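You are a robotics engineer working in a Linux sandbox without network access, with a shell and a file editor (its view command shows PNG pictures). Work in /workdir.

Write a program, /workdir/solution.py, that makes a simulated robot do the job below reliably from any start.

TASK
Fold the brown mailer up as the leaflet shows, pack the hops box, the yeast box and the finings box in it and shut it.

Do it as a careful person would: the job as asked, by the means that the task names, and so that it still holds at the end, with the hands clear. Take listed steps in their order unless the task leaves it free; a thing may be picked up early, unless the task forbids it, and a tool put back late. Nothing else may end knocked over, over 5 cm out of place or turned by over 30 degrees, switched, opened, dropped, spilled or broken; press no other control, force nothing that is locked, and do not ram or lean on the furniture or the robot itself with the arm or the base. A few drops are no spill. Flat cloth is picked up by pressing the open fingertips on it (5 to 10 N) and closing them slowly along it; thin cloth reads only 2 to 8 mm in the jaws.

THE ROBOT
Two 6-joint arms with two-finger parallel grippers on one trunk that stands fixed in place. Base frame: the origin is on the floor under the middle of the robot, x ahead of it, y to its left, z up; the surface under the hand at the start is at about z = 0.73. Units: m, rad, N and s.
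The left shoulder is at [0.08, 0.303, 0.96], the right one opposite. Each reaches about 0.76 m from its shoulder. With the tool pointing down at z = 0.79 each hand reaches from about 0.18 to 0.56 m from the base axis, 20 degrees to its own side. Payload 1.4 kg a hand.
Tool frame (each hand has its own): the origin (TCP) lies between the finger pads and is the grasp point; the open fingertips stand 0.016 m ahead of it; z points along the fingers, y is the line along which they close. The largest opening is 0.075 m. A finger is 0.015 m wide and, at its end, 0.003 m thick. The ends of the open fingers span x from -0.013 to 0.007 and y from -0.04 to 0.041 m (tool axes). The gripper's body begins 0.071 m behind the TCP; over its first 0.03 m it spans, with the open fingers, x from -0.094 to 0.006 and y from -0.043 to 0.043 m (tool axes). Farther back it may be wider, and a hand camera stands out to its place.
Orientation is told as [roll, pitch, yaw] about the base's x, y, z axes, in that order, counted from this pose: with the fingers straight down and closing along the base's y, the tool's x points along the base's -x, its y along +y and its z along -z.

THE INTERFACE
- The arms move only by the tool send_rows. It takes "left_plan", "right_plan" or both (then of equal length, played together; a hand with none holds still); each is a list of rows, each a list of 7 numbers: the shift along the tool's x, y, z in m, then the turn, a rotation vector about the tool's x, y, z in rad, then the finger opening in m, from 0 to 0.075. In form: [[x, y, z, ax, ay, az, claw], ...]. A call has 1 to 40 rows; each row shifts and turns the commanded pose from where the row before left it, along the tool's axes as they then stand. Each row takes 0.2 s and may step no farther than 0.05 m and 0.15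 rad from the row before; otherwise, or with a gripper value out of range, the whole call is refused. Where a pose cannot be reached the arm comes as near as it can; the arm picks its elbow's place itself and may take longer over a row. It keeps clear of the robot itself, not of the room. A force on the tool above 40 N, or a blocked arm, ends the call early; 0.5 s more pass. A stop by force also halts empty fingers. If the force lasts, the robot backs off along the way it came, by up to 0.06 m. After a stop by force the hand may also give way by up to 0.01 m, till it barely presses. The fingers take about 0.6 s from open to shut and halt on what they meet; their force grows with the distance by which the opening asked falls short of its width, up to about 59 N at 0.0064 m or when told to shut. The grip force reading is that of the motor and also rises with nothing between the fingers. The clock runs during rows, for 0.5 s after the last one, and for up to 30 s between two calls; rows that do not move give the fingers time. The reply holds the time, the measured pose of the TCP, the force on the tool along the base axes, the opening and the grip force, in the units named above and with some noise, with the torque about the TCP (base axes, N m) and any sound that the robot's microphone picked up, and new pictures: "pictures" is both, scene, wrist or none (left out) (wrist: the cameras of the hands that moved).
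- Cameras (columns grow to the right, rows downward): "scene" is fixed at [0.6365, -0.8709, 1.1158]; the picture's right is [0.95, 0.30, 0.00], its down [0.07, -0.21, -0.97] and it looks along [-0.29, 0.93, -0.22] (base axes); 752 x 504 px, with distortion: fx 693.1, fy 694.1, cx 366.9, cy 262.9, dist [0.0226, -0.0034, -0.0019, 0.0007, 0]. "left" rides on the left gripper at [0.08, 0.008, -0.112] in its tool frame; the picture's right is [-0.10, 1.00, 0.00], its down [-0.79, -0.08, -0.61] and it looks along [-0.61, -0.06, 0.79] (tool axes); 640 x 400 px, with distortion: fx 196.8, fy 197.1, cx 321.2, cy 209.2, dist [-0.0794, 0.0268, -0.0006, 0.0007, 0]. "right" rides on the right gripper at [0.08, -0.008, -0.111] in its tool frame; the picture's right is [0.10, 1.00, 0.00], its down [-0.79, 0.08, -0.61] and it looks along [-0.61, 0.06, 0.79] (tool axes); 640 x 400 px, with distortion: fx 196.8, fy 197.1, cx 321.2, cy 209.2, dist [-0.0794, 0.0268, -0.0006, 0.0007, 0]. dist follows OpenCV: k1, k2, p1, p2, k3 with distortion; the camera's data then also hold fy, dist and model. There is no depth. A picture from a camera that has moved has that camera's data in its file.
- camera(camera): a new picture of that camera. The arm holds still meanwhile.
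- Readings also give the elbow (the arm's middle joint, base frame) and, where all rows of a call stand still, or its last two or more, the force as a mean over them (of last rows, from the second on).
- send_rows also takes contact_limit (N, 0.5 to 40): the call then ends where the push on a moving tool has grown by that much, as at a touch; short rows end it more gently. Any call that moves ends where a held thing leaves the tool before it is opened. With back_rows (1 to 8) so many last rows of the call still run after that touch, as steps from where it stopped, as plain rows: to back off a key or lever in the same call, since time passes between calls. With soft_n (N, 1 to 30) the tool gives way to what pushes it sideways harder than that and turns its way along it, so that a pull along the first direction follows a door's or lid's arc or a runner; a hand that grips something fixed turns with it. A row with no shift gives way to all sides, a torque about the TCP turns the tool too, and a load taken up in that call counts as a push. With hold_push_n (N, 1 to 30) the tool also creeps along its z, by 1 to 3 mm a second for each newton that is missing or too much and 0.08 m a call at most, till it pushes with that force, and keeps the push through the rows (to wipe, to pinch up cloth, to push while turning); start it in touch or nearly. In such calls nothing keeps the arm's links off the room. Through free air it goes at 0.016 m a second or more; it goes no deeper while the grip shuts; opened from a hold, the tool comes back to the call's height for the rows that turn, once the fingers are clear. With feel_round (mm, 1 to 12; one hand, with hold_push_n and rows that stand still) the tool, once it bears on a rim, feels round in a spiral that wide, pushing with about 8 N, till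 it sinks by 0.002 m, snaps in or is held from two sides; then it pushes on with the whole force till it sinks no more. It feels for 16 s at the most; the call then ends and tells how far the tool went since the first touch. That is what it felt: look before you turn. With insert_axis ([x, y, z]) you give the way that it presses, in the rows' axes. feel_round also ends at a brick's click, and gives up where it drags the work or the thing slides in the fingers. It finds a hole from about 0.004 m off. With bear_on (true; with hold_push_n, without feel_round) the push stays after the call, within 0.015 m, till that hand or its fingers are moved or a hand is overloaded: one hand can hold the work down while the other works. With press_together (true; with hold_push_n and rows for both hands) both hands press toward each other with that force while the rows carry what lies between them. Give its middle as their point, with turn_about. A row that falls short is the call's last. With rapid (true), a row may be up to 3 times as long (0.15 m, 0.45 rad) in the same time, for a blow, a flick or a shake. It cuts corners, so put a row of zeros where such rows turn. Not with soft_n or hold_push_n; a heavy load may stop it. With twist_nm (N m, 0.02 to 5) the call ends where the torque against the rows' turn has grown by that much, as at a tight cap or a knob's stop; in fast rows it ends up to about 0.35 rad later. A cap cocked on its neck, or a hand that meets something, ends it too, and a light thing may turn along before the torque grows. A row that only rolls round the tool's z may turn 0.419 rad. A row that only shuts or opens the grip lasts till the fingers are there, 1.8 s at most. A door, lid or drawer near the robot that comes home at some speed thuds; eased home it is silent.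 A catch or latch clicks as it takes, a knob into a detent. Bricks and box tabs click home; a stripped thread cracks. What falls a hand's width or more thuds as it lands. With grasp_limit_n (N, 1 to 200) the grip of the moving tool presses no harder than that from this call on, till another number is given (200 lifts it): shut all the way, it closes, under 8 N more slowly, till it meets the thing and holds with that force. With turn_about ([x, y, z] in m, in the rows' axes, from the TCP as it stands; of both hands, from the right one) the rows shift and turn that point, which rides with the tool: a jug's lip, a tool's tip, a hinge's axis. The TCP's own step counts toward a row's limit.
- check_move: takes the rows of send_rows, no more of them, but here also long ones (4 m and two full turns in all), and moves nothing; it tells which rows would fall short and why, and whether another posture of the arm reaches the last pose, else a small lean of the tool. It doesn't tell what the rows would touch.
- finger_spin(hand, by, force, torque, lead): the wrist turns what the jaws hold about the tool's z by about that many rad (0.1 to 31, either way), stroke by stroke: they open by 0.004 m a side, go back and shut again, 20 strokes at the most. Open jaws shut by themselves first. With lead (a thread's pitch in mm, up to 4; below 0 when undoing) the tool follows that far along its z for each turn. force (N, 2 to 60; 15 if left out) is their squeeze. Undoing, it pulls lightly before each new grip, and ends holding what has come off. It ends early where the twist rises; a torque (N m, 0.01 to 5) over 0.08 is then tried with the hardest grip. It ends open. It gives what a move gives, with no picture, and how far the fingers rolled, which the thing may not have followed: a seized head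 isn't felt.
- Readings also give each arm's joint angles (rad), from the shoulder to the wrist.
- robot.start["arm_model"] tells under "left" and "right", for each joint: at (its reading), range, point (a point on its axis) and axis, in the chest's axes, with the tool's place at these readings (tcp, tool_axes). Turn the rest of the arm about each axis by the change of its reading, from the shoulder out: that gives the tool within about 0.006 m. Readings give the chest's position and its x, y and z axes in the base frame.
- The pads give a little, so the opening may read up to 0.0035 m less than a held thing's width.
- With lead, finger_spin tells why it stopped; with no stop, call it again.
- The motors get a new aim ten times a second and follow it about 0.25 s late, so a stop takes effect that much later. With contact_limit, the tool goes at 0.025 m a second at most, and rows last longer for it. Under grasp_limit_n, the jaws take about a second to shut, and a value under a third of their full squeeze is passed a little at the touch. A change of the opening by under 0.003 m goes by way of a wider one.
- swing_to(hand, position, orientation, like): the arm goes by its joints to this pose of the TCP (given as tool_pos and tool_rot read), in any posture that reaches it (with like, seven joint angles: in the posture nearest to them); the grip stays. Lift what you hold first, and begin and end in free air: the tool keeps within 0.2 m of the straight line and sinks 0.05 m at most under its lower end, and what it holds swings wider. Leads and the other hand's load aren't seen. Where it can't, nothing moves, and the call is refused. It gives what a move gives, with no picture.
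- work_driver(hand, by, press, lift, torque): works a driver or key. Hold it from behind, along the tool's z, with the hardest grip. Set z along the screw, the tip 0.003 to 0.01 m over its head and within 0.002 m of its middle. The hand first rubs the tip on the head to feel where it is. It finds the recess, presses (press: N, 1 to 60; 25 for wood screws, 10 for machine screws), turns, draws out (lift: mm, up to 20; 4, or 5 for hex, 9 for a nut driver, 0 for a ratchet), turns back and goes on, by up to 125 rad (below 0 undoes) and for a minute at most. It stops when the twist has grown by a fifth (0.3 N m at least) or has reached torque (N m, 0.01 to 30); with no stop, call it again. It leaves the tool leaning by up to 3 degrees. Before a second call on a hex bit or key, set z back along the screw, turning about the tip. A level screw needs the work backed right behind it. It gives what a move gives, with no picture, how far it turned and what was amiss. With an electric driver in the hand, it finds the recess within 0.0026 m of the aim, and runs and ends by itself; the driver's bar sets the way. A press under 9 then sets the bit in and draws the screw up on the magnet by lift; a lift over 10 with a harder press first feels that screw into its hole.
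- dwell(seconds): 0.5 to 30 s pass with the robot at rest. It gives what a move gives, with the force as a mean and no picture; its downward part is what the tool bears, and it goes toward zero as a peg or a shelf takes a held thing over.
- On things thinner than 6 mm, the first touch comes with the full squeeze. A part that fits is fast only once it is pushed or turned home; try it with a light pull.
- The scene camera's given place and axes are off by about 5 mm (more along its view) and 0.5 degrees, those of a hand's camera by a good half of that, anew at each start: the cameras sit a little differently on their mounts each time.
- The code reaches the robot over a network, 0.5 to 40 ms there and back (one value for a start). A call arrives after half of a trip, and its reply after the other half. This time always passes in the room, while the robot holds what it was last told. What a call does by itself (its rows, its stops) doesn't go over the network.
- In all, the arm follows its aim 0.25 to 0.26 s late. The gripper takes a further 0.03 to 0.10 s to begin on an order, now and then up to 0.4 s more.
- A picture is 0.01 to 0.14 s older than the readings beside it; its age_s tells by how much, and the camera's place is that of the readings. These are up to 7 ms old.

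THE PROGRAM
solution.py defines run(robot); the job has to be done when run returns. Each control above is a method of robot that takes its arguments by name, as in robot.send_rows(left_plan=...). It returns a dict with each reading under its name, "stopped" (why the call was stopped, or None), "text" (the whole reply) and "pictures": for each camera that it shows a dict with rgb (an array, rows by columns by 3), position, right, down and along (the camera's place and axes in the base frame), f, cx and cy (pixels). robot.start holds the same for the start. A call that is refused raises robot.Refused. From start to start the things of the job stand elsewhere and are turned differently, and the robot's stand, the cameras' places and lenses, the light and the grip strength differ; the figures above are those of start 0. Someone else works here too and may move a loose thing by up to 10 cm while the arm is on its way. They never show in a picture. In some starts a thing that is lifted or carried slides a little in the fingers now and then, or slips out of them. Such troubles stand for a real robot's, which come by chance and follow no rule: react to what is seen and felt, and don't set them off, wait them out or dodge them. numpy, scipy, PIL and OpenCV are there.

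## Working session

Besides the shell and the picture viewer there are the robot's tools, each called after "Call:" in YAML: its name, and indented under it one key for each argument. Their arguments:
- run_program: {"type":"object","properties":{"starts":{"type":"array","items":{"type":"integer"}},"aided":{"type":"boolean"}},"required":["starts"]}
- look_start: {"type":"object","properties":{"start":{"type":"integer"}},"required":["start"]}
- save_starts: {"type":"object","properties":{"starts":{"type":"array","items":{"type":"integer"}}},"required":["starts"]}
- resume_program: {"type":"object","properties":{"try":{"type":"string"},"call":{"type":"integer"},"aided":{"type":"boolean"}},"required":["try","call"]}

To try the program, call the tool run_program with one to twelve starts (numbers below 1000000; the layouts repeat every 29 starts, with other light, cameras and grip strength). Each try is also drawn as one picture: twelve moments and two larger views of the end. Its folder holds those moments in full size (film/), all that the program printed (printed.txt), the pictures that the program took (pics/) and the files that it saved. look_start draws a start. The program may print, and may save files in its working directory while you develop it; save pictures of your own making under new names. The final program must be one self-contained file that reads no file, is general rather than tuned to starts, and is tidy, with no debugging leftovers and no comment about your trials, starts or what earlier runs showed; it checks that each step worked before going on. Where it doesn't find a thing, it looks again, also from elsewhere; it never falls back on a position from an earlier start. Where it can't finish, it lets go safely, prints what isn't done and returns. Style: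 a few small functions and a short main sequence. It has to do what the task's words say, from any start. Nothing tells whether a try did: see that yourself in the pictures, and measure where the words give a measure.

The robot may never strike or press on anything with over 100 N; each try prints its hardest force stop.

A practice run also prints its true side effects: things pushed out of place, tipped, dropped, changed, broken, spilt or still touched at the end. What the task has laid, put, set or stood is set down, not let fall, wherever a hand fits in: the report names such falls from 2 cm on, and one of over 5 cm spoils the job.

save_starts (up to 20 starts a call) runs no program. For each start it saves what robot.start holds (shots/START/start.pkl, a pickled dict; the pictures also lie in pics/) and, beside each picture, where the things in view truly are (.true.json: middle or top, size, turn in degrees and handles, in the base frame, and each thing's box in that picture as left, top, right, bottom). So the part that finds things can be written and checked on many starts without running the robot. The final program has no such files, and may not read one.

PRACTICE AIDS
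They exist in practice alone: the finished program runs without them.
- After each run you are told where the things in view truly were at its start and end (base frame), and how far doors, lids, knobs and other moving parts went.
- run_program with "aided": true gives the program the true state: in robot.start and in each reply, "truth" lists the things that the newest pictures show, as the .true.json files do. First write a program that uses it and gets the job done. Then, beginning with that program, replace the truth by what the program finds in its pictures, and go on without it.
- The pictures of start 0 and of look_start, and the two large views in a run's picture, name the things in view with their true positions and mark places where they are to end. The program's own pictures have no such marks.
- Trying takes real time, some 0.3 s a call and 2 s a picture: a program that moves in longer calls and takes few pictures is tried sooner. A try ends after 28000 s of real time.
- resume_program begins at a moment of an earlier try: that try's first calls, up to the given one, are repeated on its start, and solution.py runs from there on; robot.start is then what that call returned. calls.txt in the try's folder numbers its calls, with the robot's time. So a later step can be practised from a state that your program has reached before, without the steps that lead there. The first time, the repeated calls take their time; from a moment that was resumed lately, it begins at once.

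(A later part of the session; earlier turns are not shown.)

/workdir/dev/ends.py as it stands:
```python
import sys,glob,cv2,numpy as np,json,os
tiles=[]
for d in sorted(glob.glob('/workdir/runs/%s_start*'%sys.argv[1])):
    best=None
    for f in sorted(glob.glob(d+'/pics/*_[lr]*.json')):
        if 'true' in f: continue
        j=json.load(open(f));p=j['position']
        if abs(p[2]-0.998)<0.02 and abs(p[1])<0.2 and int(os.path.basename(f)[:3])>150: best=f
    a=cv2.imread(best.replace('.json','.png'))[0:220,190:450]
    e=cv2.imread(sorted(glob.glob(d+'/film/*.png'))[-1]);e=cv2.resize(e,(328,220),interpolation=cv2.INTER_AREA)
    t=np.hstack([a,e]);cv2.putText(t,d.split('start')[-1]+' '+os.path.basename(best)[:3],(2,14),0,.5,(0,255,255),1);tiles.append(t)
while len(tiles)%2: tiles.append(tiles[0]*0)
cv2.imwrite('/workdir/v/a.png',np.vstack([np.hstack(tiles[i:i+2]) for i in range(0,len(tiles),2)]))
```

Call:
run_program:
  starts: [364,365,366,367,368,369]

```text
start 364: the program ran to its end; ended at 681 s after 211 calls; force stops 0; side effects: none; picture: runs/106_start364/film.png
truly, at the start (base frame, m): brown mailer middle [0.286, 0.006, 0.731], turned -81.0 degrees; hops box middle [0.452, 0.269, 0.738], turned -162.0 degrees; brown mailer inside top [0.29, 0.006, 0.733], turned -81.0 degrees; yeast box middle [0.462, -0.242, 0.738], turned 7.0 degrees; finings box middle [0.622, -0.308, 0.738], turned -123.0 degrees; folded green t-shirt middle [0.357, -0.545, 0.759], turned -89.0 degrees; folded green t-shirt middle [0.353, -0.543, 0.739], turned -91.0 degrees; brown mailer left back ear middle [0.361, 0.141, 0.731], turned to 0.0 degrees (shut 90.0, open 0.0); brown mailer left outer wall middle [0.266, 0.137, 0.731], turned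 to 0.0 degrees (shut 90.0, open 0.0); brown mailer back wall middle [0.381, 0.02, 0.731], turned to -0.0 degrees (shut 90.0, open 0.0); brown mailer left wall top middle [0.26, 0.175, 0.731], turned to 0.0 degrees (shut 90.0, open 0.0); brown mailer left inner wall middle [0.255, 0.211, 0.731], turned to 0.0 degrees (shut 90.0, open 0.0); brown mailer left front ear middle [0.174, 0.113, 0.731], turned to -0.0 degrees (shut 90.0, open 0.0); brown mailer left lid wing middle [0.458, 0.146, 0.731], turned to 0.0 degrees (shut 90.0, open 0.0); brown mailer front wall middle [0.191, -0.009, 0.731], turned to 0.0 degrees (shut 90.0, open 0.0); brown mailer lid middle [0.474, 0.034, 0.731], turned to -0.0 degrees (shut 90.0, open 0.0)
truly, at the end (base frame, m): brown mailer middle [0.394, 0.005, 0.731], turned -85.0 degrees; brown mailer left wall top middle [0.385, 0.1, 0.801], turned to 80.7 degrees (shut 90.0, open 0.0); brown mailer right wall top middle [0.402, -0.089, 0.801], turned to 79.9 degrees (shut 90.0, open 0.0); brown mailer right front ear middle [0.367, -0.093, 0.766], turned to 89.5 degrees (shut 90.0, open 0.0); brown mailer left outer wall middle [0.385, 0.103, 0.766], turned to 89.7 degrees (shut 90.0, open 0.0); brown mailer left inner wall middle [0.385, 0.096, 0.768], turned to 98.6 degrees (shut 90.0, open 0.0); brown mailer right outer wall middle [0.402, -0.093, 0.766], turned to 89.7 degrees (shut 90.0, open 0.0); brown mailer right inner wall middle [0.402, -0.086, 0.768], turned to 99.4 degrees (shut 90.0, open 0.0); brown mailer lid middle [0.394, 0.005, 0.799], turned to 90.7 degrees (shut 90.0, open 0.0); brown mailer front wall middle [0.33, 0.0, 0.766], turned to 86.9 degrees (shut 90.0, open 0.0); brown mailer tuck flap middle [0.335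, 0.0, 0.766], turned to 88.9 degrees (shut 90.0, open 0.0); folded green t-shirt middle [0.357, -0.545, 0.759], turned -89.0 degrees; folded green t-shirt middle [0.353, -0.543, 0.739], turned -91.0 degrees; leaflet middle [0.711, 0.022, 0.863], turned -88.0 degrees
truly, parts that move: brown mailer left back ear turns from 90 (shut) to 0 (open) degrees: 0 at the start, -3.4 to 155.5 on the way, 89.6 at the end; brown mailer left outer wall turns from 90 (shut) to 0 (open) degrees: 0 at the start, 0 to 90.3 on the way, 89.7 at the end; brown mailer back wall turns from 90 (shut) to 0 (open) degrees: -0 at the start, -0 to 91.6 on the way, 91.1 at the end; brown mailer left wall top turns from 90 (shut) to 0 (open) degrees: 0 at the start, 0 to 99.2 on the way, 80.7 at the end; brown mailer left inner wall turns from 90 (shut) to 0 (open) degrees: 0 at the start, 0 to 109.8 on the way, 98.6 at the end; brown mailer left front ear turns from 90 (shut) to 0 (open) degrees: -0 at the start, -29.2 to 159 on the way, 89.5 at the end; brown mailer left lid wing turns from 90 (shut) to 0 (open) degrees: 0 at the start, -15.8 to 93.5 on the way, 89.1 at the end; brown mailer front wall turns from 90 (shut) to 0 (open) degrees: 0 at the start, 0 to 148.7 on the way, 86.9 at the end
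The mailer is folded, packed and shut.

start 365: the program ran to its end; ended at 712 s after 216 calls; force stops 0; side effects: none; picture: runs/106_start365/film.png
truly, at the start (base frame, m): brown mailer middle [0.393, -0.004, 0.731], turned -126.0 degrees; hops box middle [0.641, 0.252, 0.738], turned 26.0 degrees; brown mailer inside top [0.396, -0.007, 0.733], turned -126.0 degrees; yeast box middle [0.52, -0.299, 0.738], turned -11.0 degrees; finings box middle [0.686, -0.301, 0.738], turned -73.0 degrees; brown mailer front wall middle [0.315, 0.052, 0.731], turned to 0.0 degrees (shut 90.0, open 0.0); brown mailer left front ear middle [0.388, 0.15, 0.731], turned to -0.0 degrees (shut 90.0, open 0.0); brown mailer right front ear middle [0.244, -0.048, 0.731], turned to -0.0 degrees (shut 90.0, open 0.0); brown mailer left outer wall middle [0.471, 0.104, 0.731], turned to 0.0 degrees (shut 90.0, open 0.0); brown mailer left wall top middle [0.493, 0.134, 0.731], turned to 0.0 degrees (shut 90.0, open 0.0); brown mailer right outer wall middle [0.315, -0.112, 0.731], turned to 0.0 degrees (shut 90.0, open 0.0); brown mailer back wall middle [0.471, -0.061, 0.731], turned to -0.0 degrees (shut 90.0, open 0.0); brown mailer left inner wall middle [0.515, 0.164, 0.731], turned to 0.0 degrees (shut 90.0, open 0.0); brown mailer right wall top middle [0.293, -0.143, 0.731], turned to 0.0 degrees (shut 90.0, open 0.0); brown mailer left back ear middle [0.541, 0.04, 0.731], turned to 0.0 degrees (shut 90.0, open 0.0); folded green t-shirt middle [0.457, -0.545, 0.759], turned -89.0 degrees
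truly, at the end (base frame, m): brown mailer left wall top middle [0.377, 0.093, 0.801], turned to 80.0 degrees (shut 90.0, open 0.0); brown mailer right wall top middle [0.392, -0.096, 0.801], turned to 79.2 degrees (shut 90.0, open 0.0); brown mailer left outer wall middle [0.377, 0.097, 0.766], turned to 89.7 degrees (shut 90.0, open 0.0); brown mailer left inner wall middle [0.378, 0.09, 0.768], turned to 99.4 degrees (shut 90.0, open 0.0); brown mailer right outer wall middle [0.393, -0.1, 0.766], turned to 89.7 degrees (shut 90.0, open 0.0); brown mailer right inner wall middle [0.392, -0.093, 0.768], turned to 100.1 degrees (shut 90.0, open 0.0); brown mailer lid middle [0.385, -0.002, 0.798], turned to 91.1 degrees (shut 90.0, open 0.0); brown mailer front wall middle [0.323, -0.007, 0.766], turned to 89.2 degrees (shut 90.0, open 0.0); brown mailer tuck flap middle [0.326, -0.006, 0.765], turned to 88.5 degrees (shut 90.0, open 0.0); brown mailer back wall middle [0.445, 0.003, 0.766], turned to 91.1 degrees (shut 90.0, open 0.0); folded green t-shirt middle [0.457, -0.545, 0.759], turned -89.0 degrees; folded green t-shirt middle [0.453, -0.543, 0.739], turned -91.0 degrees
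truly, parts that move: brown mailer front wall turns from 90 (shut) to 0 (open) degrees: 0 at the start, 0 to 152.5 on the way, 89.2 at the end; brown mailer left front ear turns from 90 (shut) to 0 (open) degrees: -0 at the start, -44.8 to 160.6 on the way, 89.6 at the end; brown mailer right front ear turns from 90 (shut) to 0 (open) degrees: -0 at the start, -44.8 to 160 on the way, 89.6 at the end; brown mailer left outer wall turns from 90 (shut) to 0 (open) degrees: 0 at the start, 0 to 90.4 on the way, 89.7 at the end; brown mailer left wall top turns from 90 (shut) to 0 (open) degrees: 0 at the start, 0 to 97.8 on the way, 80 at the end; brown mailer right outer wall turns from 90 (shut) to 0 (open) degrees: 0 at the start, 0 to 90.4 on the way, 89.7 at the end; brown mailer back wall turns from 90 (shut) to 0 (open) degrees: -0 at the start, -0 to 91.1 on the way, 91.1 at the end; brown mailer left inner wall turns from 90 (shut) to 0 (open) degrees: 0 at the start, -0.1 to 111.6 on the way, 99.4 at the end
The mailer is folded, packed and shut.

start 366: the program ran to its end; ended at 684 s after 209 calls; force stops 0; side effects: none; picture: runs/106_start366/film.png
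truly, at the start (base frame, m): brown mailer middle [0.307, 0.051, 0.731], turned -124.0 degrees; hops box middle [0.506, 0.319, 0.738], turned -167.0 degrees; brown mailer inside top [0.31, 0.049, 0.733], turned -124.0 degrees; yeast box middle [0.494, -0.239, 0.738], turned 30.0 degrees; finings box middle [0.596, -0.255, 0.738], turned -122.0 degrees; folded green t-shirt middle [0.407, -0.495, 0.759], turned -89.0 degrees; brown mailer left outer wall middle [0.381, 0.161, 0.731], turned to 0.0 degrees (shut 90.0, open 0.0); folded green t-shirt middle [0.403, -0.493, 0.739], turned -91.0 degrees; brown mailer left wall top middle [0.402, 0.193, 0.731], turned to 0.0 degrees (shut 90.0, open 0.0); brown mailer left back ear middle [0.454, 0.1, 0.731], turned to 0.0 degrees (shut 90.0, open 0.0); brown mailer left front ear middle [0.297, 0.206, 0.731], turned to -0.0 degrees (shut 90.0, open 0.0); brown mailer left inner wall middle [0.423, 0.224, 0.731], turned to 0.0 degrees (shut 90.0, open 0.0); brown mailer back wall middle [0.387, -0.003, 0.731], turned to -0.0 degrees (shut 90.0, open 0.0); brown mailer front wall middle [0.227, 0.105, 0.731], turned to 0.0 degrees (shut 90.0, open 0.0); brown mailer left lid wing middle [0.528, 0.038, 0.731], turned to 0.0 degrees (shut 90.0, open 0.0); brown mailer lid middle [0.465, -0.055, 0.731], turned to -0.0 degrees (shut 90.0, open 0.0)
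truly, at the end (base frame, m): brown mailer left wall top middle [0.384, 0.098, 0.801], turned to 80.4 degrees (shut 90.0, open 0.0); brown mailer right wall top middle [0.402, -0.092, 0.801], turned to 79.9 degrees (shut 90.0, open 0.0); brown mailer left outer wall middle [0.384, 0.101, 0.766], turned to 89.7 degrees (shut 90.0, open 0.0); brown mailer left inner wall middle [0.384, 0.094, 0.768], turned to 99.0 degrees (shut 90.0, open 0.0); brown mailer right outer wall middle [0.402, -0.095, 0.766], turned to 89.7 degrees (shut 90.0, open 0.0); brown mailer right inner wall middle [0.402, -0.088, 0.768], turned to 99.4 degrees (shut 90.0, open 0.0); brown mailer lid middle [0.393, 0.003, 0.798], turned to 91.1 degrees (shut 90.0, open 0.0); brown mailer front wall middle [0.331, -0.003, 0.766], turned to 89.2 degrees (shut 90.0, open 0.0); brown mailer back wall middle [0.454, 0.009, 0.766], turned to 91.1 degrees (shut 90.0, open 0.0); folded green t-shirt middle [0.407, -0.495, 0.759], turned -89.0 degrees; folded green t-shirt middle [0.403, -0.493, 0.739], turned -91.0 degrees
truly, parts that move: brown mailer left outer wall turns from 90 (shut) to 0 (open) degrees: 0 at the start, 0 to 90.4 on the way, 89.7 at the end; brown mailer left wall top turns from 90 (shut) to 0 (open) degrees: 0 at the start, 0 to 98.9 on the way, 80.4 at the end; brown mailer left back ear turns from 90 (shut) to 0 (open) degrees: 0 at the start, -4.8 to 155.4 on the way, 89.6 at the end; brown mailer left front ear turns from 90 (shut) to 0 (open) degrees: -0 at the start, -41.7 to 157 on the way, 89.6 at the end; brown mailer left inner wall turns from 90 (shut) to 0 (open) degrees: 0 at the start, -0.1 to 111.6 on the way, 99 at the end; brown mailer back wall turns from 90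 (shut) to 0 (open) degrees: -0 at the start, -0 to 92.2 on the way, 91.1 at the end; brown mailer front wall turns from 90 (shut) to 0 (open) degrees: 0 at the start, 0 to 151.7 on the way, 89.2 at the end; brown mailer left lid wing turns from 90 (shut) to 0 (open) degrees: 0 at the start, -15 to 94.1 on the way, 89.2 at the end
The mailer is folded, packed and shut.

start 367: the program ran to its end; ended at 697 s after 214 calls; force stops 0; side effects: none; picture: runs/106_start367/film.png
truly, at the start (base frame, m): brown mailer middle [0.405, 0.013, 0.731], turned -76.0 degrees; hops box middle [0.624, 0.228, 0.738], turned -27.0 degrees; brown mailer inside top [0.409, 0.013, 0.733], turned -76.0 degrees; yeast box middle [0.401, -0.29, 0.738], turned 101.0 degrees; finings box middle [0.58, -0.292, 0.738], turned -12.0 degrees; brown mailer left front ear middle [0.284, 0.109, 0.731], turned to -0.0 degrees (shut 90.0, open 0.0); brown mailer left outer wall middle [0.374, 0.142, 0.731], turned to -0.0 degrees (shut 90.0, open 0.0); brown mailer left wall top middle [0.365, 0.179, 0.731], turned to -0.0 degrees (shut 90.0, open 0.0); brown mailer right front ear middle [0.342, -0.129, 0.731], turned to 0.0 degrees (shut 90.0, open 0.0); brown mailer left inner wall middle [0.356, 0.215, 0.731], turned to -0.0 degrees (shut 90.0, open 0.0); brown mailer front wall middle [0.312, -0.01, 0.731], turned to 0.0 degrees (shut 90.0, open 0.0); brown mailer right inner wall middle [0.454, -0.19, 0.731], turned to 0.0 degrees (shut 90.0, open 0.0); brown mailer right wall top middle [0.446, -0.153, 0.731], turned to 0.0 degrees (shut 90.0, open 0.0); brown mailer right outer wall middle [0.437, -0.117, 0.731], turned to -0.0 degrees (shut 90.0, open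 0.0); brown mailer left back ear middle [0.468, 0.154, 0.731], turned to 0.0 degrees (shut 90.0, open 0.0); brown mailer back wall middle [0.499, 0.035, 0.731], turned to 0.0 degrees (shut 90.0, open 0.0)
truly, at the end (base frame, m): brown mailer left wall top middle [0.399, 0.094, 0.801], turned to 80.0 degrees (shut 90.0, open 0.0); brown mailer right wall top middle [0.415, -0.095, 0.801], turned to 79.9 degrees (shut 90.0, open 0.0); brown mailer left front ear middle [0.364, 0.091, 0.765], turned to 89.6 degrees (shut 90.0, open 0.0); brown mailer left outer wall middle [0.398, 0.098, 0.766], turned to 89.7 degrees (shut 90.0, open 0.0); brown mailer left inner wall middle [0.399, 0.091, 0.768], turned to 99.3 degrees (shut 90.0, open 0.0); brown mailer right outer wall middle [0.415, -0.099, 0.766], turned to 89.7 degrees (shut 90.0, open 0.0); brown mailer right inner wall middle [0.414, -0.091, 0.768], turned to 99.4 degrees (shut 90.0, open 0.0); brown mailer lid middle [0.407, 0.0, 0.798], turned to 91.1 degrees (shut 90.0, open 0.0); brown mailer front wall middle [0.344, -0.006, 0.766], turned to 88.5 degrees (shut 90.0, open 0.0); brown mailer tuck flap middle [0.348, -0.005, 0.765], turned to 88.5 degrees (shut 90.0, open 0.0); brown mailer back wall middle [0.467, 0.005, 0.766], turned to 91.1 degrees (shut 90.0, open 0.0); folded green t-shirt middle [0.457, -0.595, 0.759], turned -89.0 degrees; folded green t-shirt middle [0.453, -0.593, 0.739], turned -91.0 degrees
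truly, parts that move: brown mailer left front ear turns from 90 (shut) to 0 (open) degrees: -0 at the start, -27.9 to 157.8 on the way, 89.6 at the end; brown mailer left outer wall turns from 90 (shut) to 0 (open) degrees: -0 at the start, -0 to 90.3 on the way, 89.7 at the end; brown mailer left wall top turns from 90 (shut) to 0 (open) degrees: -0 at the start, -0 to 99 on the way, 80 at the end; brown mailer right front ear turns from 90 (shut) to 0 (open) degrees: 0 at the start, -27.9 to 157.7 on the way, 89.6 at the end; brown mailer left inner wall turns from 90 (shut) to 0 (open) degrees: -0 at the start, -0 to 110.6 on the way, 99.3 at the end; brown mailer front wall turns from 90 (shut) to 0 (open) degrees: 0 at the start, 0 to 148.4 on the way, 88.5 at the end; brown mailer right inner wall turns from 90 (shut) to 0 (open) degrees: 0 at the start, 0 to 111.6 on the way, 99.4 at the end; brown mailer right wall top turns from 90 (shut) to 0 (open) degrees: 0 at the start, -0.5 to 98.7 on the way, 79.9 at the end
The mailer is folded, packed and shut.

start 368: the program ran to its end; ended at 755 s after 233 calls; force stops 0; side effects: none; picture: runs/106_start368/film.png
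truly, at the start (base frame, m): brown mailer middle [0.292, -0.024, 0.731], turned -89.0 degrees; hops box middle [0.591, 0.236, 0.738], turned 113.0 degrees; brown mailer inside top [0.296, -0.024, 0.733], turned -89.0 degrees; yeast box middle [0.693, -0.249, 0.738], turned -30.0 degrees; finings box middle [0.398, -0.224, 0.738], turned 97.0 degrees; brown mailer right outer wall middle [0.294, -0.157, 0.731], turned to 0.0 degrees (shut 90.0, open 0.0); brown mailer left outer wall middle [0.289, 0.109, 0.731], turned to 0.0 degrees (shut 90.0, open 0.0); brown mailer right wall top middle [0.295, -0.195, 0.731], turned to 0.0 degrees (shut 90.0, open 0.0); brown mailer left back ear middle [0.384, 0.101, 0.731], turned to 0.0 degrees (shut 90.0, open 0.0); brown mailer left wall top middle [0.288, 0.147, 0.731], turned to 0.0 degrees (shut 90.0, open 0.0); brown mailer right back ear middle [0.389, -0.144, 0.731], turned to 0.0 degrees (shut 90.0, open 0.0); brown mailer right inner wall middle [0.296, -0.232, 0.731], turned to 0.0 degrees (shut 90.0, open 0.0); brown mailer right front ear middle [0.2, -0.148, 0.731], turned to -0.0 degrees (shut 90.0, open 0.0); brown mailer left inner wall middle [0.287, 0.184, 0.731], turned to 0.0 degrees (shut 90.0, open 0.0); brown mailer back wall middle [0.388, -0.022, 0.731], turned to -0.0 degrees (shut 90.0, open 0.0); brown mailer left front ear middle [0.194, 0.097, 0.731], turned to -0.0 degrees (shut 90.0, open 0.0)
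truly, at the end (base frame, m): brown mailer middle [0.383, 0.005, 0.731], turned -85.0 degrees; brown mailer left wall top middle [0.374, 0.1, 0.801], turned to 80.3 degrees (shut 90.0, open 0.0); brown mailer right wall top middle [0.391, -0.09, 0.801], turned to 79.9 degrees (shut 90.0, open 0.0); brown mailer left outer wall middle [0.374, 0.103, 0.766], turned to 89.7 degrees (shut 90.0, open 0.0); brown mailer left inner wall middle [0.375, 0.096, 0.768], turned to 99.0 degrees (shut 90.0, open 0.0); brown mailer right outer wall middle [0.392, -0.093, 0.766], turned to 89.7 degrees (shut 90.0, open 0.0); brown mailer right inner wall middle [0.391, -0.086, 0.768], turned to 99.4 degrees (shut 90.0, open 0.0); brown mailer lid middle [0.383, 0.005, 0.798], turned to 91.0 degrees (shut 90.0, open 0.0); brown mailer front wall middle [0.321, 0.0, 0.766], turned to 89.2 degrees (shut 90.0, open 0.0); brown mailer back wall middle [0.443, 0.01, 0.766], turned to 91.1 degrees (shut 90.0, open 0.0); folded green t-shirt middle [0.407, -0.545, 0.759], turned -89.0 degrees; folded green t-shirt middle [0.403, -0.543, 0.739], turned -91.0 degrees
truly, parts that move: brown mailer right outer wall turns from 90 (shut) to 0 (open) degrees: 0 at the start, -0.3 to 90.4 on the way, 89.7 at the end; brown mailer left outer wall turns from 90 (shut) to 0 (open) degrees: 0 at the start, 0 to 90.4 on the way, 89.7 at the end; brown mailer right wall top turns from 90 (shut) to 0 (open) degrees: 0 at the start, -0.6 to 99 on the way, 79.9 at the end; brown mailer left back ear turns from 90 (shut) to 0 (open) degrees: 0 at the start, -3.4 to 155.7 on the way, 89.6 at the end; brown mailer left wall top turns from 90 (shut) to 0 (open) degrees: 0 at the start, 0 to 98.9 on the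 way, 80.3 at the end; brown mailer right back ear turns from 90 (shut) to 0 (open) degrees: 0 at the start, -3.4 to 158 on the way, 89.5 at the end; brown mailer right inner wall turns from 90 (shut) to 0 (open) degrees: 0 at the start, 0 to 110.8 on the way, 99.4 at the end; brown mailer right front ear turns from 90 (shut) to 0 (open) degrees: -0 at the start, -40.8 to 159 on the way, 89.6 at the end
The mailer is folded, packed and shut.

start 369: the program ran to its end; ended at 774 s after 242 calls; force stops 0; side effects: none; picture: runs/106_start369/film.png
truly, at the start (base frame, m): brown mailer middle [0.256, 0.036, 0.731], turned -86.0 degrees; hops box middle [0.352, 0.336, 0.738], turned 18.0 degrees; brown mailer inside top [0.26, 0.036, 0.733], turned -86.0 degrees; yeast box middle [0.49, -0.248, 0.738], turned 159.0 degrees; finings box middle [0.546, -0.092, 0.738], turned 88.0 degrees; brown mailer left back ear middle [0.342, 0.165, 0.731], turned to 0.0 degrees (shut 90.0, open 0.0); brown mailer right back ear middle [0.36, -0.079, 0.731], turned to 0.0 degrees (shut 90.0, open 0.0); brown mailer right outer wall middle [0.267, -0.097, 0.731], turned to 0.0 degrees (shut 90.0, open 0.0); brown mailer right wall top middle [0.269, -0.135, 0.731], turned to 0.0 degrees (shut 90.0, open 0.0); brown mailer right inner wall middle [0.272, -0.172, 0.731], turned to 0.0 degrees (shut 90.0, open 0.0); brown mailer left lid wing middle [0.438, 0.163, 0.731], turned to 0.0 degrees (shut 90.0, open 0.0); brown mailer left outer wall middle [0.246, 0.168, 0.731], turned to 0.0 degrees (shut 90.0, open 0.0); brown mailer left wall top middle [0.244, 0.206, 0.731], turned to 0.0 degrees (shut 90.0, open 0.0); brown mailer left inner wall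 middle [0.241, 0.243, 0.731], turned to 0.0 degrees (shut 90.0, open 0.0); brown mailer right lid wing middle [0.455, -0.062, 0.731], turned to 0.0 degrees (shut 90.0, open 0.0); brown mailer back wall middle [0.352, 0.043, 0.731], turned to -0.0 degrees (shut 90.0, open 0.0)
truly, at the end (base frame, m): brown mailer left wall top middle [0.389, 0.096, 0.801], turned to 88.3 degrees (shut 90.0, open 0.0); brown mailer right wall top middle [0.411, -0.093, 0.801], turned to 79.9 degrees (shut 90.0, open 0.0); brown mailer left outer wall middle [0.389, 0.1, 0.766], turned to 89.6 degrees (shut 90.0, open 0.0); brown mailer left inner wall middle [0.389, 0.093, 0.767], turned to 91.1 degrees (shut 90.0, open 0.0); brown mailer right outer wall middle [0.412, -0.096, 0.766], turned to 89.7 degrees (shut 90.0, open 0.0); brown mailer right inner wall middle [0.411, -0.089, 0.768], turned to 99.4 degrees (shut 90.0, open 0.0); brown mailer lid middle [0.4, 0.002, 0.798], turned to 91.1 degrees (shut 90.0, open 0.0); brown mailer front wall middle [0.338, -0.005, 0.766], turned to 88.1 degrees (shut 90.0, open 0.0); brown mailer back wall middle [0.461, 0.009, 0.766], turned to 91.1 degrees (shut 90.0, open 0.0); folded green t-shirt middle [0.358, -0.495, 0.759], turned -89.0 degrees; folded green t-shirt middle [0.353, -0.493, 0.739], turned -91.0 degrees; leaflet middle [0.729, 0.075, 0.863], turned -88.0 degrees
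truly, parts that move: brown mailer left back ear turns from 90 (shut) to 0 (open) degrees: 0 at the start, -4.6 to 156.5 on the way, 89.6 at the end; brown mailer right back ear turns from 90 (shut) to 0 (open) degrees: 0 at the start, -4.6 to 154.9 on the way, 89.6 at the end; brown mailer right outer wall turns from 90 (shut) to 0 (open) degrees: 0 at the start, -0.8 to 90.4 on the way, 89.7 at the end; brown mailer right wall top turns from 90 (shut) to 0 (open) degrees: 0 at the start, -0.5 to 99 on the way, 79.9 at the end; brown mailer right inner wall turns from 90 (shut) to 0 (open) degrees: 0 at the start, 0 to 111.3 on the way, 99.4 at the end; brown mailer left lid wing turns from 90 (shut) to 0 (open) degrees: 0 at the start, -15.3 to 92.7 on the way, 89.1 at the end; brown mailer left outer wall turns from 90 (shut) to 0 (open) degrees: 0 at the start, 0 to 90.4 on the way, 89.6 at the end; brown mailer left wall top turns from 90 (shut) to 0 (open) degrees: 0 at the start, 0 to 99 on the way, 88.3 at the end
The mailer is folded, packed and shut.
```

```bash
cd /workdir && python dev/ends.py 106
```

```text
(no output)
```

View /workdir/v/a.png

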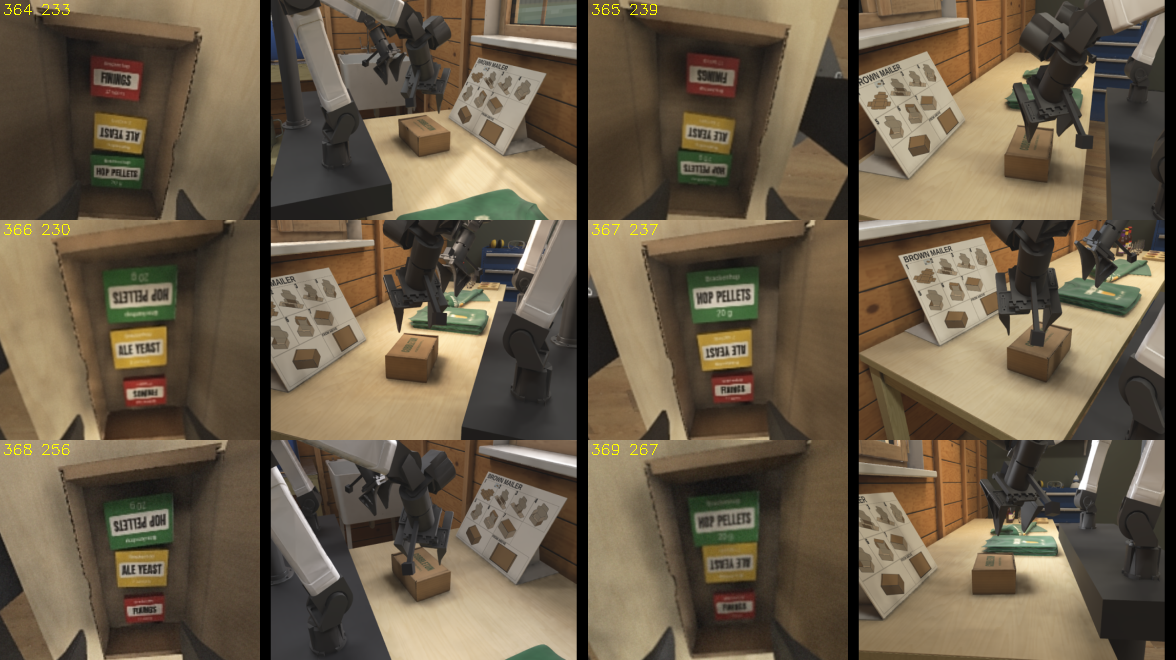

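Call:
run_program:
  starts: [371,372,373,374,376]

```text
start 371: the program ran to its end; ended at 791 s after 250 calls; force stops 1, the hardest at 44 N; side effects: none; picture: runs/107_start371/film.png
truly, at the start (base frame, m): brown mailer middle [0.294, -0.009, 0.731], turned -93.0 degrees; hops box middle [0.487, 0.198, 0.738], turned -59.0 degrees; brown mailer inside top [0.298, -0.009, 0.733], turned -93.0 degrees; yeast box middle [0.401, -0.272, 0.738], turned -122.0 degrees; finings box middle [0.499, -0.273, 0.738], turned -12.0 degrees; brown mailer right back ear middle [0.382, -0.137, 0.732], turned to 0.0 degrees (shut 90.0, open 0.0); brown mailer right inner wall middle [0.283, -0.217, 0.731], turned to 0.0 degrees (shut 90.0, open 0.0); brown mailer right wall top middle [0.285, -0.18, 0.731], turned to 0.0 degrees (shut 90.0, open 0.0); brown mailer right outer wall middle [0.287, -0.142, 0.731], turned to -0.0 degrees (shut 90.0, open 0.0); brown mailer right lid wing middle [0.479, -0.132, 0.732], turned to 0.0 degrees (shut 90.0, open 0.0); brown mailer right front ear middle [0.193, -0.126, 0.731], turned to -0.0 degrees (shut 90.0, open 0.0); brown mailer left outer wall middle [0.302, 0.124, 0.731], turned to 0.0 degrees (shut 90.0, open 0.0); brown mailer left front ear middle [0.206, 0.118, 0.731], turned to -0.0 degrees (shut 90.0, open 0.0); brown mailer back wall middle [0.39, -0.014, 0.732], turned to 0.0 degrees (shut 90.0, open 0.0); brown mailer left wall top middle [0.304, 0.161, 0.731], turned to 0.0 degrees (shut 90.0, open 0.0); brown mailer front wall middle [0.199, -0.004, 0.731], turned to 0.0 degrees (shut 90.0, open 0.0)
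truly, at the end (base frame, m): brown mailer left wall top middle [0.394, 0.101, 0.801], turned to 80.1 degrees (shut 90.0, open 0.0); brown mailer right wall top middle [0.411, -0.089, 0.801], turned to 79.7 degrees (shut 90.0, open 0.0); brown mailer left front ear middle [0.358, 0.098, 0.767], turned to 89.5 degrees (shut 90.0, open 0.0); brown mailer left outer wall middle [0.394, 0.104, 0.766], turned to 89.7 degrees (shut 90.0, open 0.0); brown mailer left inner wall middle [0.394, 0.097, 0.768], turned to 99.2 degrees (shut 90.0, open 0.0); brown mailer right outer wall middle [0.411, -0.092, 0.766], turned to 89.7 degrees (shut 90.0, open 0.0); brown mailer right inner wall middle [0.41, -0.085, 0.768], turned to 99.6 degrees (shut 90.0, open 0.0); brown mailer lid middle [0.403, 0.006, 0.798], turned to 91.1 degrees (shut 90.0, open 0.0); brown mailer front wall middle [0.339, 0.001, 0.766], turned to 86.0 degrees (shut 90.0, open 0.0); brown mailer tuck flap middle [0.344, 0.001, 0.765], turned to 88.5 degrees (shut 90.0, open 0.0); brown mailer back wall middle [0.463, 0.011, 0.766], turned to 91.1 degrees (shut 90.0, open 0.0); leaflet middle [0.71, -0.05, 0.863], turned -89.0 degrees; folded green t-shirt middle [0.357, -0.595, 0.759], turned -89.0 degrees; folded green t-shirt middle [0.353, -0.593, 0.739], turned -91.0 degrees
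truly, parts that move: brown mailer right back ear turns from 90 (shut) to 0 (open) degrees: 0 at the start, -5.7 to 154.1 on the way, 89.6 at the end; brown mailer right inner wall turns from 90 (shut) to 0 (open) degrees: 0 at the start, 0 to 111.2 on the way, 99.6 at the end; brown mailer right wall top turns from 90 (shut) to 0 (open) degrees: 0 at the start, -0.7 to 99.1 on the way, 79.7 at the end; brown mailer right outer wall turns from 90 (shut) to 0 (open) degrees: -0 at the start, -0.1 to 90.4 on the way, 89.7 at the end; brown mailer right lid wing turns from 90 (shut) to 0 (open) degrees: 0 at the start, -0.1 to 92.2 on the way, 89.1 at the end; brown mailer right front ear turns from 90 (shut) to 0 (open) degrees: -0 at the start, -26.5 to 158.9 on the way, 89.5 at the end; brown mailer left outer wall turns from 90 (shut) to 0 (open) degrees: 0 at the start, 0 to 90.4 on the way, 89.7 at the end; brown mailer left front ear turns from 90 (shut) to 0 (open) degrees: -0 at the start, -26.5 to 158.9 on the way, 89.5 at the end
The mailer is folded, packed and shut.

start 372: the program ran to its end; ended at 675 s after 216 calls; force stops 0; side effects: none; picture: runs/107_start372/film.png
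truly, at the start (base frame, m): brown mailer middle [0.315, 0.01, 0.731], turned -78.0 degrees; hops box middle [0.442, 0.306, 0.738], turned -169.0 degrees; brown mailer inside top [0.319, 0.011, 0.733], turned -78.0 degrees; yeast box middle [0.528, -0.139, 0.738], turned -176.0 degrees; finings box middle [0.664, -0.235, 0.738], turned 180.0 degrees; brown mailer left outer wall middle [0.287, 0.14, 0.731], turned to 0.0 degrees (shut 90.0, open 0.0); brown mailer left back ear middle [0.382, 0.15, 0.731], turned to 0.0 degrees (shut 90.0, open 0.0); brown mailer left wall top middle [0.279, 0.177, 0.731], turned to 0.0 degrees (shut 90.0, open 0.0); brown mailer back wall middle [0.409, 0.03, 0.731], turned to -0.0 degrees (shut 90.0, open 0.0); brown mailer left front ear middle [0.197, 0.11, 0.731], turned to -0.0 degrees (shut 90.0, open 0.0); brown mailer left inner wall middle [0.271, 0.213, 0.731], turned to 0.0 degrees (shut 90.0, open 0.0); brown mailer front wall middle [0.221, -0.01, 0.731], turned to 0.0 degrees (shut 90.0, open 0.0); brown mailer left lid wing middle [0.478, 0.16, 0.731], turned to 0.0 degrees (shut 90.0, open 0.0); folded green t-shirt middle [0.407, -0.495, 0.759], turned -89.0 degrees; brown mailer lid middle [0.501, 0.05, 0.731], turned to -0.0 degrees (shut 90.0, open 0.0); folded green t-shirt middle [0.403, -0.493, 0.739], turned -91.0 degrees
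truly, at the end (base frame, m): brown mailer left wall top middle [0.387, 0.092, 0.801], turned to 80.0 degrees (shut 90.0, open 0.0); brown mailer right wall top middle [0.402, -0.097, 0.801], turned to 80.2 degrees (shut 90.0, open 0.0); brown mailer left front ear middle [0.352, 0.089, 0.766], turned to 89.5 degrees (shut 90.0, open 0.0); brown mailer left outer wall middle [0.386, 0.096, 0.766], turned to 89.7 degrees (shut 90.0, open 0.0); brown mailer left inner wall middle [0.387, 0.089, 0.768], turned to 99.3 degrees (shut 90.0, open 0.0); brown mailer right outer wall middle [0.403, -0.101, 0.766], turned to 89.7 degrees (shut 90.0, open 0.0); brown mailer right inner wall middle [0.402, -0.094, 0.768], turned to 99.1 degrees (shut 90.0, open 0.0); brown mailer lid middle [0.395, -0.002, 0.8], turned to 89.7 degrees (shut 90.0, open 0.0); brown mailer tuck flap middle [0.336, -0.007, 0.768], turned to 89.9 degrees (shut 90.0, open 0.0); brown mailer front wall middle [0.332, -0.008, 0.766], turned to 87.7 degrees (shut 90.0, open 0.0); brown mailer back wall middle [0.455, 0.003, 0.766], turned to 91.1 degrees (shut 90.0, open 0.0); folded green t-shirt middle [0.407, -0.495, 0.759], turned -89.0 degrees; folded green t-shirt middle [0.403, -0.493, 0.739], turned -91.0 degrees
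truly, parts that move: brown mailer left outer wall turns from 90 (shut) to 0 (open) degrees: 0 at the start, 0 to 90.4 on the way, 89.7 at the end; brown mailer left back ear turns from 90 (shut) to 0 (open) degrees: 0 at the start, -4.3 to 154.6 on the way, 89.6 at the end; brown mailer left wall top turns from 90 (shut) to 0 (open) degrees: 0 at the start, 0 to 99.1 on the way, 80 at the end; brown mailer back wall turns from 90 (shut) to 0 (open) degrees: -0 at the start, -0 to 92.2 on the way, 91.1 at the end; brown mailer left front ear turns from 90 (shut) to 0 (open) degrees: -0 at the start, -36.4 to 158.2 on the way, 89.5 at the end; brown mailer left inner wall turns from 90 (shut) to 0 (open) degrees: 0 at the start, 0 to 111.2 on the way, 99.3 at the end; brown mailer front wall turns from 90 (shut) to 0 (open) degrees: 0 at the start, 0 to 150.4 on the way, 87.7 at the end; brown mailer left lid wing turns from 90 (shut) to 0 (open) degrees: 0 at the start, -16 to 93.3 on the way, 89.1 at the end
The mailer is folded, packed and shut.

start 373: the program ran to its end; ended at 698 s after 220 calls; force stops 0; side effects: none; picture: runs/107_start373/film.png
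truly, at the start (base frame, m): brown mailer middle [0.327, -0.071, 0.731], turned -103.0 degrees; hops box middle [0.598, 0.168, 0.738], turned -180.0 degrees; brown mailer inside top [0.331, -0.072, 0.733], turned -103.0 degrees; yeast box middle [0.416, -0.31, 0.738], turned 50.0 degrees; finings box middle [0.575, -0.309, 0.738], turned -86.0 degrees; brown mailer left outer wall middle [0.358, 0.058, 0.731], turned to 0.0 degrees (shut 90.0, open 0.0); brown mailer right inner wall middle [0.278, -0.273, 0.731], turned to 0.0 degrees (shut 90.0, open 0.0); brown mailer left wall top middle [0.367, 0.095, 0.731], turned to 0.0 degrees (shut 90.0, open 0.0); brown mailer right wall top middle [0.287, -0.237, 0.731], turned to 0.0 degrees (shut 90.0, open 0.0); brown mailer left front ear middle [0.263, 0.07, 0.731], turned to -0.0 degrees (shut 90.0, open 0.0); brown mailer left inner wall middle [0.375, 0.132, 0.731], turned to 0.0 degrees (shut 90.0, open 0.0); brown mailer right outer wall middle [0.296, -0.2, 0.731], turned to 0.0 degrees (shut 90.0, open 0.0); brown mailer right back ear middle [0.39, -0.212, 0.731], turned to 0.0 degrees (shut 90.0, open 0.0); brown mailer left back ear middle [0.448, 0.026, 0.731], turned to 0.0 degrees (shut 90.0, open 0.0); brown mailer right front ear middle [0.206, -0.168, 0.731], turned to -0.0 degrees (shut 90.0, open 0.0); brown mailer front wall middle [0.234, -0.049, 0.731], turned to 0.0 degrees (shut 90.0, open 0.0)
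truly, at the end (base frame, m): brown mailer middle [0.409, 0.002, 0.731], turned -85.0 degrees; brown mailer left wall top middle [0.401, 0.097, 0.801], turned to 79.9 degrees (shut 90.0, open 0.0); brown mailer right wall top middle [0.418, -0.093, 0.801], turned to 79.7 degrees (shut 90.0, open 0.0); brown mailer left outer wall middle [0.401, 0.1, 0.766], turned to 89.7 degrees (shut 90.0, open 0.0); brown mailer left inner wall middle [0.401, 0.093, 0.768], turned to 99.4 degrees (shut 90.0, open 0.0); brown mailer right outer wall middle [0.418, -0.096, 0.766], turned to 89.7 degrees (shut 90.0, open 0.0); brown mailer right inner wall middle [0.418, -0.089, 0.768], turned to 99.6 degrees (shut 90.0, open 0.0); brown mailer lid middle [0.41, 0.002, 0.798], turned to 91.1 degrees (shut 90.0, open 0.0); brown mailer front wall middle [0.347, -0.003, 0.766], turned to 88.7 degrees (shut 90.0, open 0.0); folded green t-shirt middle [0.407, -0.545, 0.759], turned -89.0 degrees; folded green t-shirt middle [0.403, -0.543, 0.739], turned -91.0 degrees
truly, parts that move: brown mailer left outer wall turns from 90 (shut) to 0 (open) degrees: 0 at the start, 0 to 90.4 on the way, 89.7 at the end; brown mailer right inner wall turns from 90 (shut) to 0 (open) degrees: 0 at the start, 0 to 111.4 on the way, 99.6 at the end; brown mailer left wall top turns from 90 (shut) to 0 (open) degrees: 0 at the start, 0 to 99.1 on the way, 79.9 at the end; brown mailer right wall top turns from 90 (shut) to 0 (open) degrees: 0 at the start, -0.7 to 99.3 on the way, 79.7 at the end; brown mailer left front ear turns from 90 (shut) to 0 (open) degrees: -0 at the start, -40.5 to 157.5 on the way, 89.6 at the end; brown mailer left inner wall turns from 90 (shut) to 0 (open) degrees: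 0 at the start, 0 to 111.1 on the way, 99.4 at the end; brown mailer right outer wall turns from 90 (shut) to 0 (open) degrees: 0 at the start, -0.1 to 90.4 on the way, 89.7 at the end; brown mailer right back ear turns from 90 (shut) to 0 (open) degrees: 0 at the start, -3.7 to 155.5 on the way, 89.6 at the end
The mailer is folded, packed and shut.

start 374: the program ran to its end; ended at 712 s after 223 calls; force stops 0; side effects: none; picture: runs/107_start374/film.png
truly, at the start (base frame, m): brown mailer middle [0.257, -0.061, 0.731], turned -90.0 degrees; hops box middle [0.479, 0.191, 0.738], turned 154.0 degrees; brown mailer inside top [0.261, -0.061, 0.733], turned -90.0 degrees; yeast box middle [0.428, -0.315, 0.738], turned -104.0 degrees; finings box middle [0.525, -0.294, 0.738], turned 127.0 degrees; brown mailer left outer wall middle [0.256, 0.072, 0.731], turned to 0.0 degrees (shut 90.0, open 0.0); brown mailer right back ear middle [0.352, -0.183, 0.731], turned to 0.0 degrees (shut 90.0, open 0.0); brown mailer left wall top middle [0.256, 0.11, 0.731], turned to 0.0 degrees (shut 90.0, open 0.0); brown mailer left back ear middle [0.351, 0.062, 0.731], turned to 0.0 degrees (shut 90.0, open 0.0); brown mailer right wall top middle [0.258, -0.232, 0.731], turned to 0.0 degrees (shut 90.0, open 0.0); brown mailer right inner wall middle [0.258, -0.269, 0.731], turned to 0.0 degrees (shut 90.0, open 0.0); brown mailer right outer wall middle [0.258, -0.194, 0.731], turned to 0.0 degrees (shut 90.0, open 0.0); brown mailer left inner wall middle [0.255, 0.147, 0.731], turned to 0.0 degrees (shut 90.0, open 0.0); brown mailer left front ear middle [0.161, 0.061, 0.731], turned to -0.0 degrees (shut 90.0, open 0.0); brown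 mailer right lid wing middle [0.449, -0.172, 0.731], turned to 0.0 degrees (shut 90.0, open 0.0); brown mailer back wall middle [0.353, -0.06, 0.731], turned to -0.0 degrees (shut 90.0, open 0.0)
truly, at the end (base frame, m): brown mailer middle [0.391, -0.007, 0.731], turned -84.0 degrees; brown mailer left wall top middle [0.381, 0.088, 0.801], turned to 80.8 degrees (shut 90.0, open 0.0); brown mailer right wall top middle [0.4, -0.102, 0.801], turned to 80.0 degrees (shut 90.0, open 0.0); brown mailer right front ear middle [0.364, -0.105, 0.766], turned to 89.5 degrees (shut 90.0, open 0.0); brown mailer left outer wall middle [0.381, 0.091, 0.766], turned to 89.7 degrees (shut 90.0, open 0.0); brown mailer left inner wall middle [0.382, 0.084, 0.768], turned to 98.6 degrees (shut 90.0, open 0.0); brown mailer right outer wall middle [0.4, -0.105, 0.766], turned to 89.7 degrees (shut 90.0, open 0.0); brown mailer right inner wall middle [0.399, -0.098, 0.768], turned to 99.3 degrees (shut 90.0, open 0.0); brown mailer lid middle [0.391, -0.007, 0.799], turned to 90.6 degrees (shut 90.0, open 0.0); brown mailer front wall middle [0.328, -0.013, 0.766], turned to 87.2 degrees (shut 90.0, open 0.0); brown mailer tuck flap middle [0.332, -0.013, 0.766], turned to 88.9 degrees (shut 90.0, open 0.0); folded green t-shirt middle [0.358, -0.545, 0.759], turned -89.0 degrees; folded green t-shirt middle [0.353, -0.543, 0.739], turned -91.0 degrees; leaflet middle [0.706, 0.002, 0.863], turned -87.0 degrees
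truly, parts that move: brown mailer left outer wall turns from 90 (shut) to 0 (open) degrees: 0 at the start, 0 to 90.3 on the way, 89.7 at the end; brown mailer right back ear turns from 90 (shut) to 0 (open) degrees: 0 at the start, -1.7 to 152.1 on the way, 89.5 at the end; brown mailer left wall top turns from 90 (shut) to 0 (open) degrees: 0 at the start, 0 to 98.9 on the way, 80.8 at the end; brown mailer left back ear turns from 90 (shut) to 0 (open) degrees: 0 at the start, -1.7 to 153.5 on the way, 89.6 at the end; brown mailer right wall top turns from 90 (shut) to 0 (open) degrees: 0 at the start, -0.3 to 98.8 on the way, 80 at the end; brown mailer right inner wall turns from 90 (shut) to 0 (open) degrees: 0 at the start, 0 to 110.9 on the way, 99.3 at the end; brown mailer right outer wall turns from 90 (shut) to 0 (open) degrees: 0 at the start, -0.2 to 90.3 on the way, 89.7 at the end; brown mailer left inner wall turns from 90 (shut) to 0 (open) degrees: 0 at the start, 0 to 110.7 on the way, 98.6 at the end
The mailer is folded, packed and shut.

start 376: the program ran to its end; ended at 643 s after 198 calls; force stops 0; side effects: none; picture: runs/107_start376/film.png
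truly, at the start (base frame, m): brown mailer middle [0.299, 0.046, 0.731], turned -84.0 degrees; hops box middle [0.534, 0.337, 0.738], turned 8.0 degrees; brown mailer inside top [0.303, 0.046, 0.733], turned -84.0 degrees; yeast box middle [0.512, -0.163, 0.738], turned 92.0 degrees; finings box middle [0.636, -0.174, 0.738], turned -158.0 degrees; brown mailer left back ear middle [0.38, 0.178, 0.731], turned to 0.0 degrees (shut 90.0, open 0.0); brown mailer back wall middle [0.394, 0.056, 0.731], turned to -0.0 degrees (shut 90.0, open 0.0); brown mailer left outer wall middle [0.284, 0.178, 0.731], turned to 0.0 degrees (shut 90.0, open 0.0); brown mailer left lid wing middle [0.476, 0.179, 0.731], turned to 0.0 degrees (shut 90.0, open 0.0); brown mailer left wall top middle [0.28, 0.216, 0.731], turned to 0.0 degrees (shut 90.0, open 0.0); brown mailer lid middle [0.488, 0.067, 0.731], turned to -0.0 degrees (shut 90.0, open 0.0); brown mailer left inner wall middle [0.276, 0.253, 0.731], turned to 0.0 degrees (shut 90.0, open 0.0); brown mailer left front ear middle [0.191, 0.157, 0.731], turned to -0.0 degrees (shut 90.0, open 0.0); brown mailer right wall top middle [0.318, -0.124, 0.731], turned to 0.0 degrees (shut 90.0, open 0.0); brown mailer right inner wall middle [0.322, -0.161, 0.731], turned to 0.0 degrees (shut 90.0, open 0.0); brown mailer right outer wall middle [0.313, -0.086, 0.731], turned to 0.0 degrees (shut 90.0, open 0.0)
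truly, at the end (base frame, m): brown mailer middle [0.393, 0.012, 0.731], turned -85.0 degrees; brown mailer left wall top middle [0.384, 0.107, 0.801], turned to 79.7 degrees (shut 90.0, open 0.0); brown mailer right wall top middle [0.401, -0.083, 0.801], turned to 79.7 degrees (shut 90.0, open 0.0); brown mailer right front ear middle [0.365, -0.086, 0.766], turned to 89.5 degrees (shut 90.0, open 0.0); brown mailer left outer wall middle [0.384, 0.11, 0.766], turned to 89.7 degrees (shut 90.0, open 0.0); brown mailer left inner wall middle [0.385, 0.103, 0.768], turned to 99.6 degrees (shut 90.0, open 0.0); brown mailer right outer wall middle [0.401, -0.086, 0.766], turned to 89.7 degrees (shut 90.0, open 0.0); brown mailer right inner wall middle [0.4, -0.079, 0.768], turned to 99.6 degrees (shut 90.0, open 0.0); brown mailer lid middle [0.393, 0.012, 0.798], turned to 91.1 degrees (shut 90.0, open 0.0); brown mailer front wall middle [0.33, 0.007, 0.766], turned to 87.0 degrees (shut 90.0, open 0.0); brown mailer tuck flap middle [0.334, 0.007, 0.765], turned to 88.5 degrees (shut 90.0, open 0.0); folded green t-shirt middle [0.407, -0.445, 0.759], turned -89.0 degrees; folded green t-shirt middle [0.403, -0.443, 0.739], turned -91.0 degrees
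truly, parts that move: brown mailer left back ear turns from 90 (shut) to 0 (open) degrees: 0 at the start, -5.5 to 155.1 on the way, 89.6 at the end; brown mailer back wall turns from 90 (shut) to 0 (open) degrees: -0 at the start, -0 to 94.2 on the way, 91.1 at the end; brown mailer left outer wall turns from 90 (shut) to 0 (open) degrees: 0 at the start, 0 to 90.3 on the way, 89.7 at the end; brown mailer left lid wing turns from 90 (shut) to 0 (open) degrees: 0 at the start, -15.4 to 93.5 on the way, 89.1 at the end; brown mailer left wall top turns from 90 (shut) to 0 (open) degrees: 0 at the start, 0 to 93.8 on the way, 79.7 at the end; brown mailer lid turns from 90 (shut) to 0 (open) degrees: -0 at the start, -32.3 to 91.1 on the way, 91.1 at the end; brown mailer left inner wall turns from 90 (shut) to 0 (open) degrees: 0 at the start, -0.1 to 110.7 on the way, 99.6 at the end; brown mailer left front ear turns from 90 (shut) to 0 (open) degrees: -0 at the start, -27.8 to 159 on the way, 89.5 at the end
The mailer is folded, packed and shut.
```

```bash
cd /workdir && python dev/ends.py 107; grep -n -i -E "stop|force" runs/107_start371/calls.txt | head; echo ---; grep -n -i -E "stop|force" runs/105_start355/calls.txt | head; echo ---; head -5 runs/107_start371/calls.txt; cat runs/10[3-7]_start*/printed.txt | sort | uniq -c; cmp solution.py dev/final_v3.py && echo same
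```

```text
---
---
1 1.0 s swing_to
2 2.0 s swing_to
3 4.0 s send_rows
4 7.5 s send_rows
5 12.2 s send_rows
     29 The mailer is folded, packed and shut.
same
```

View /workdir/v/a.png

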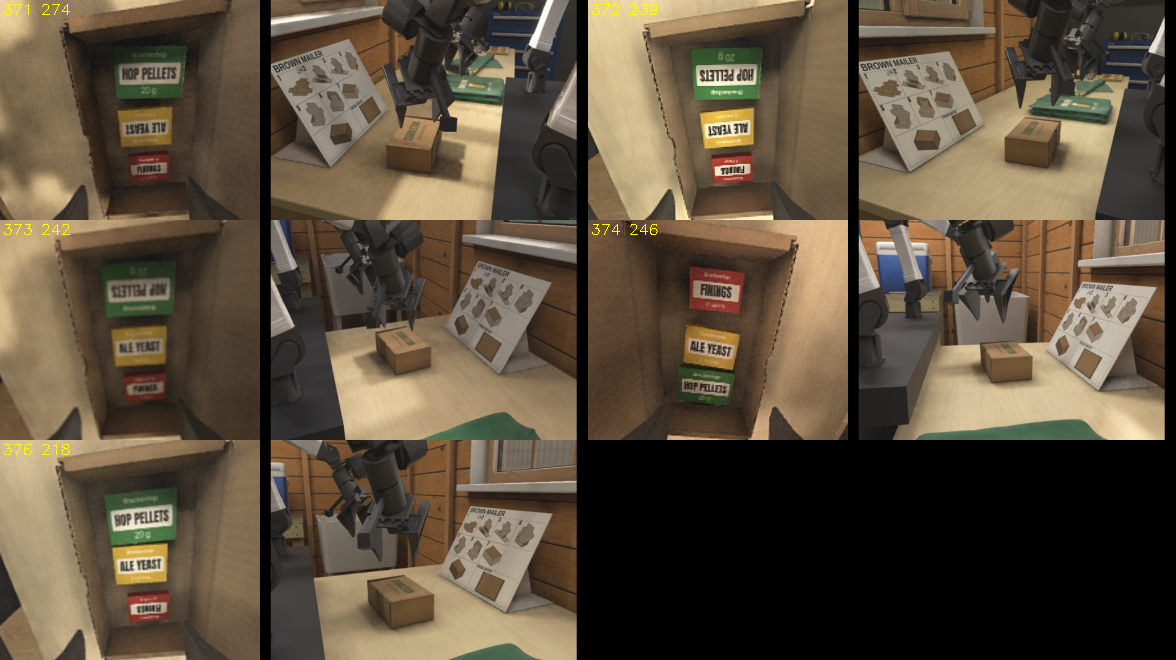

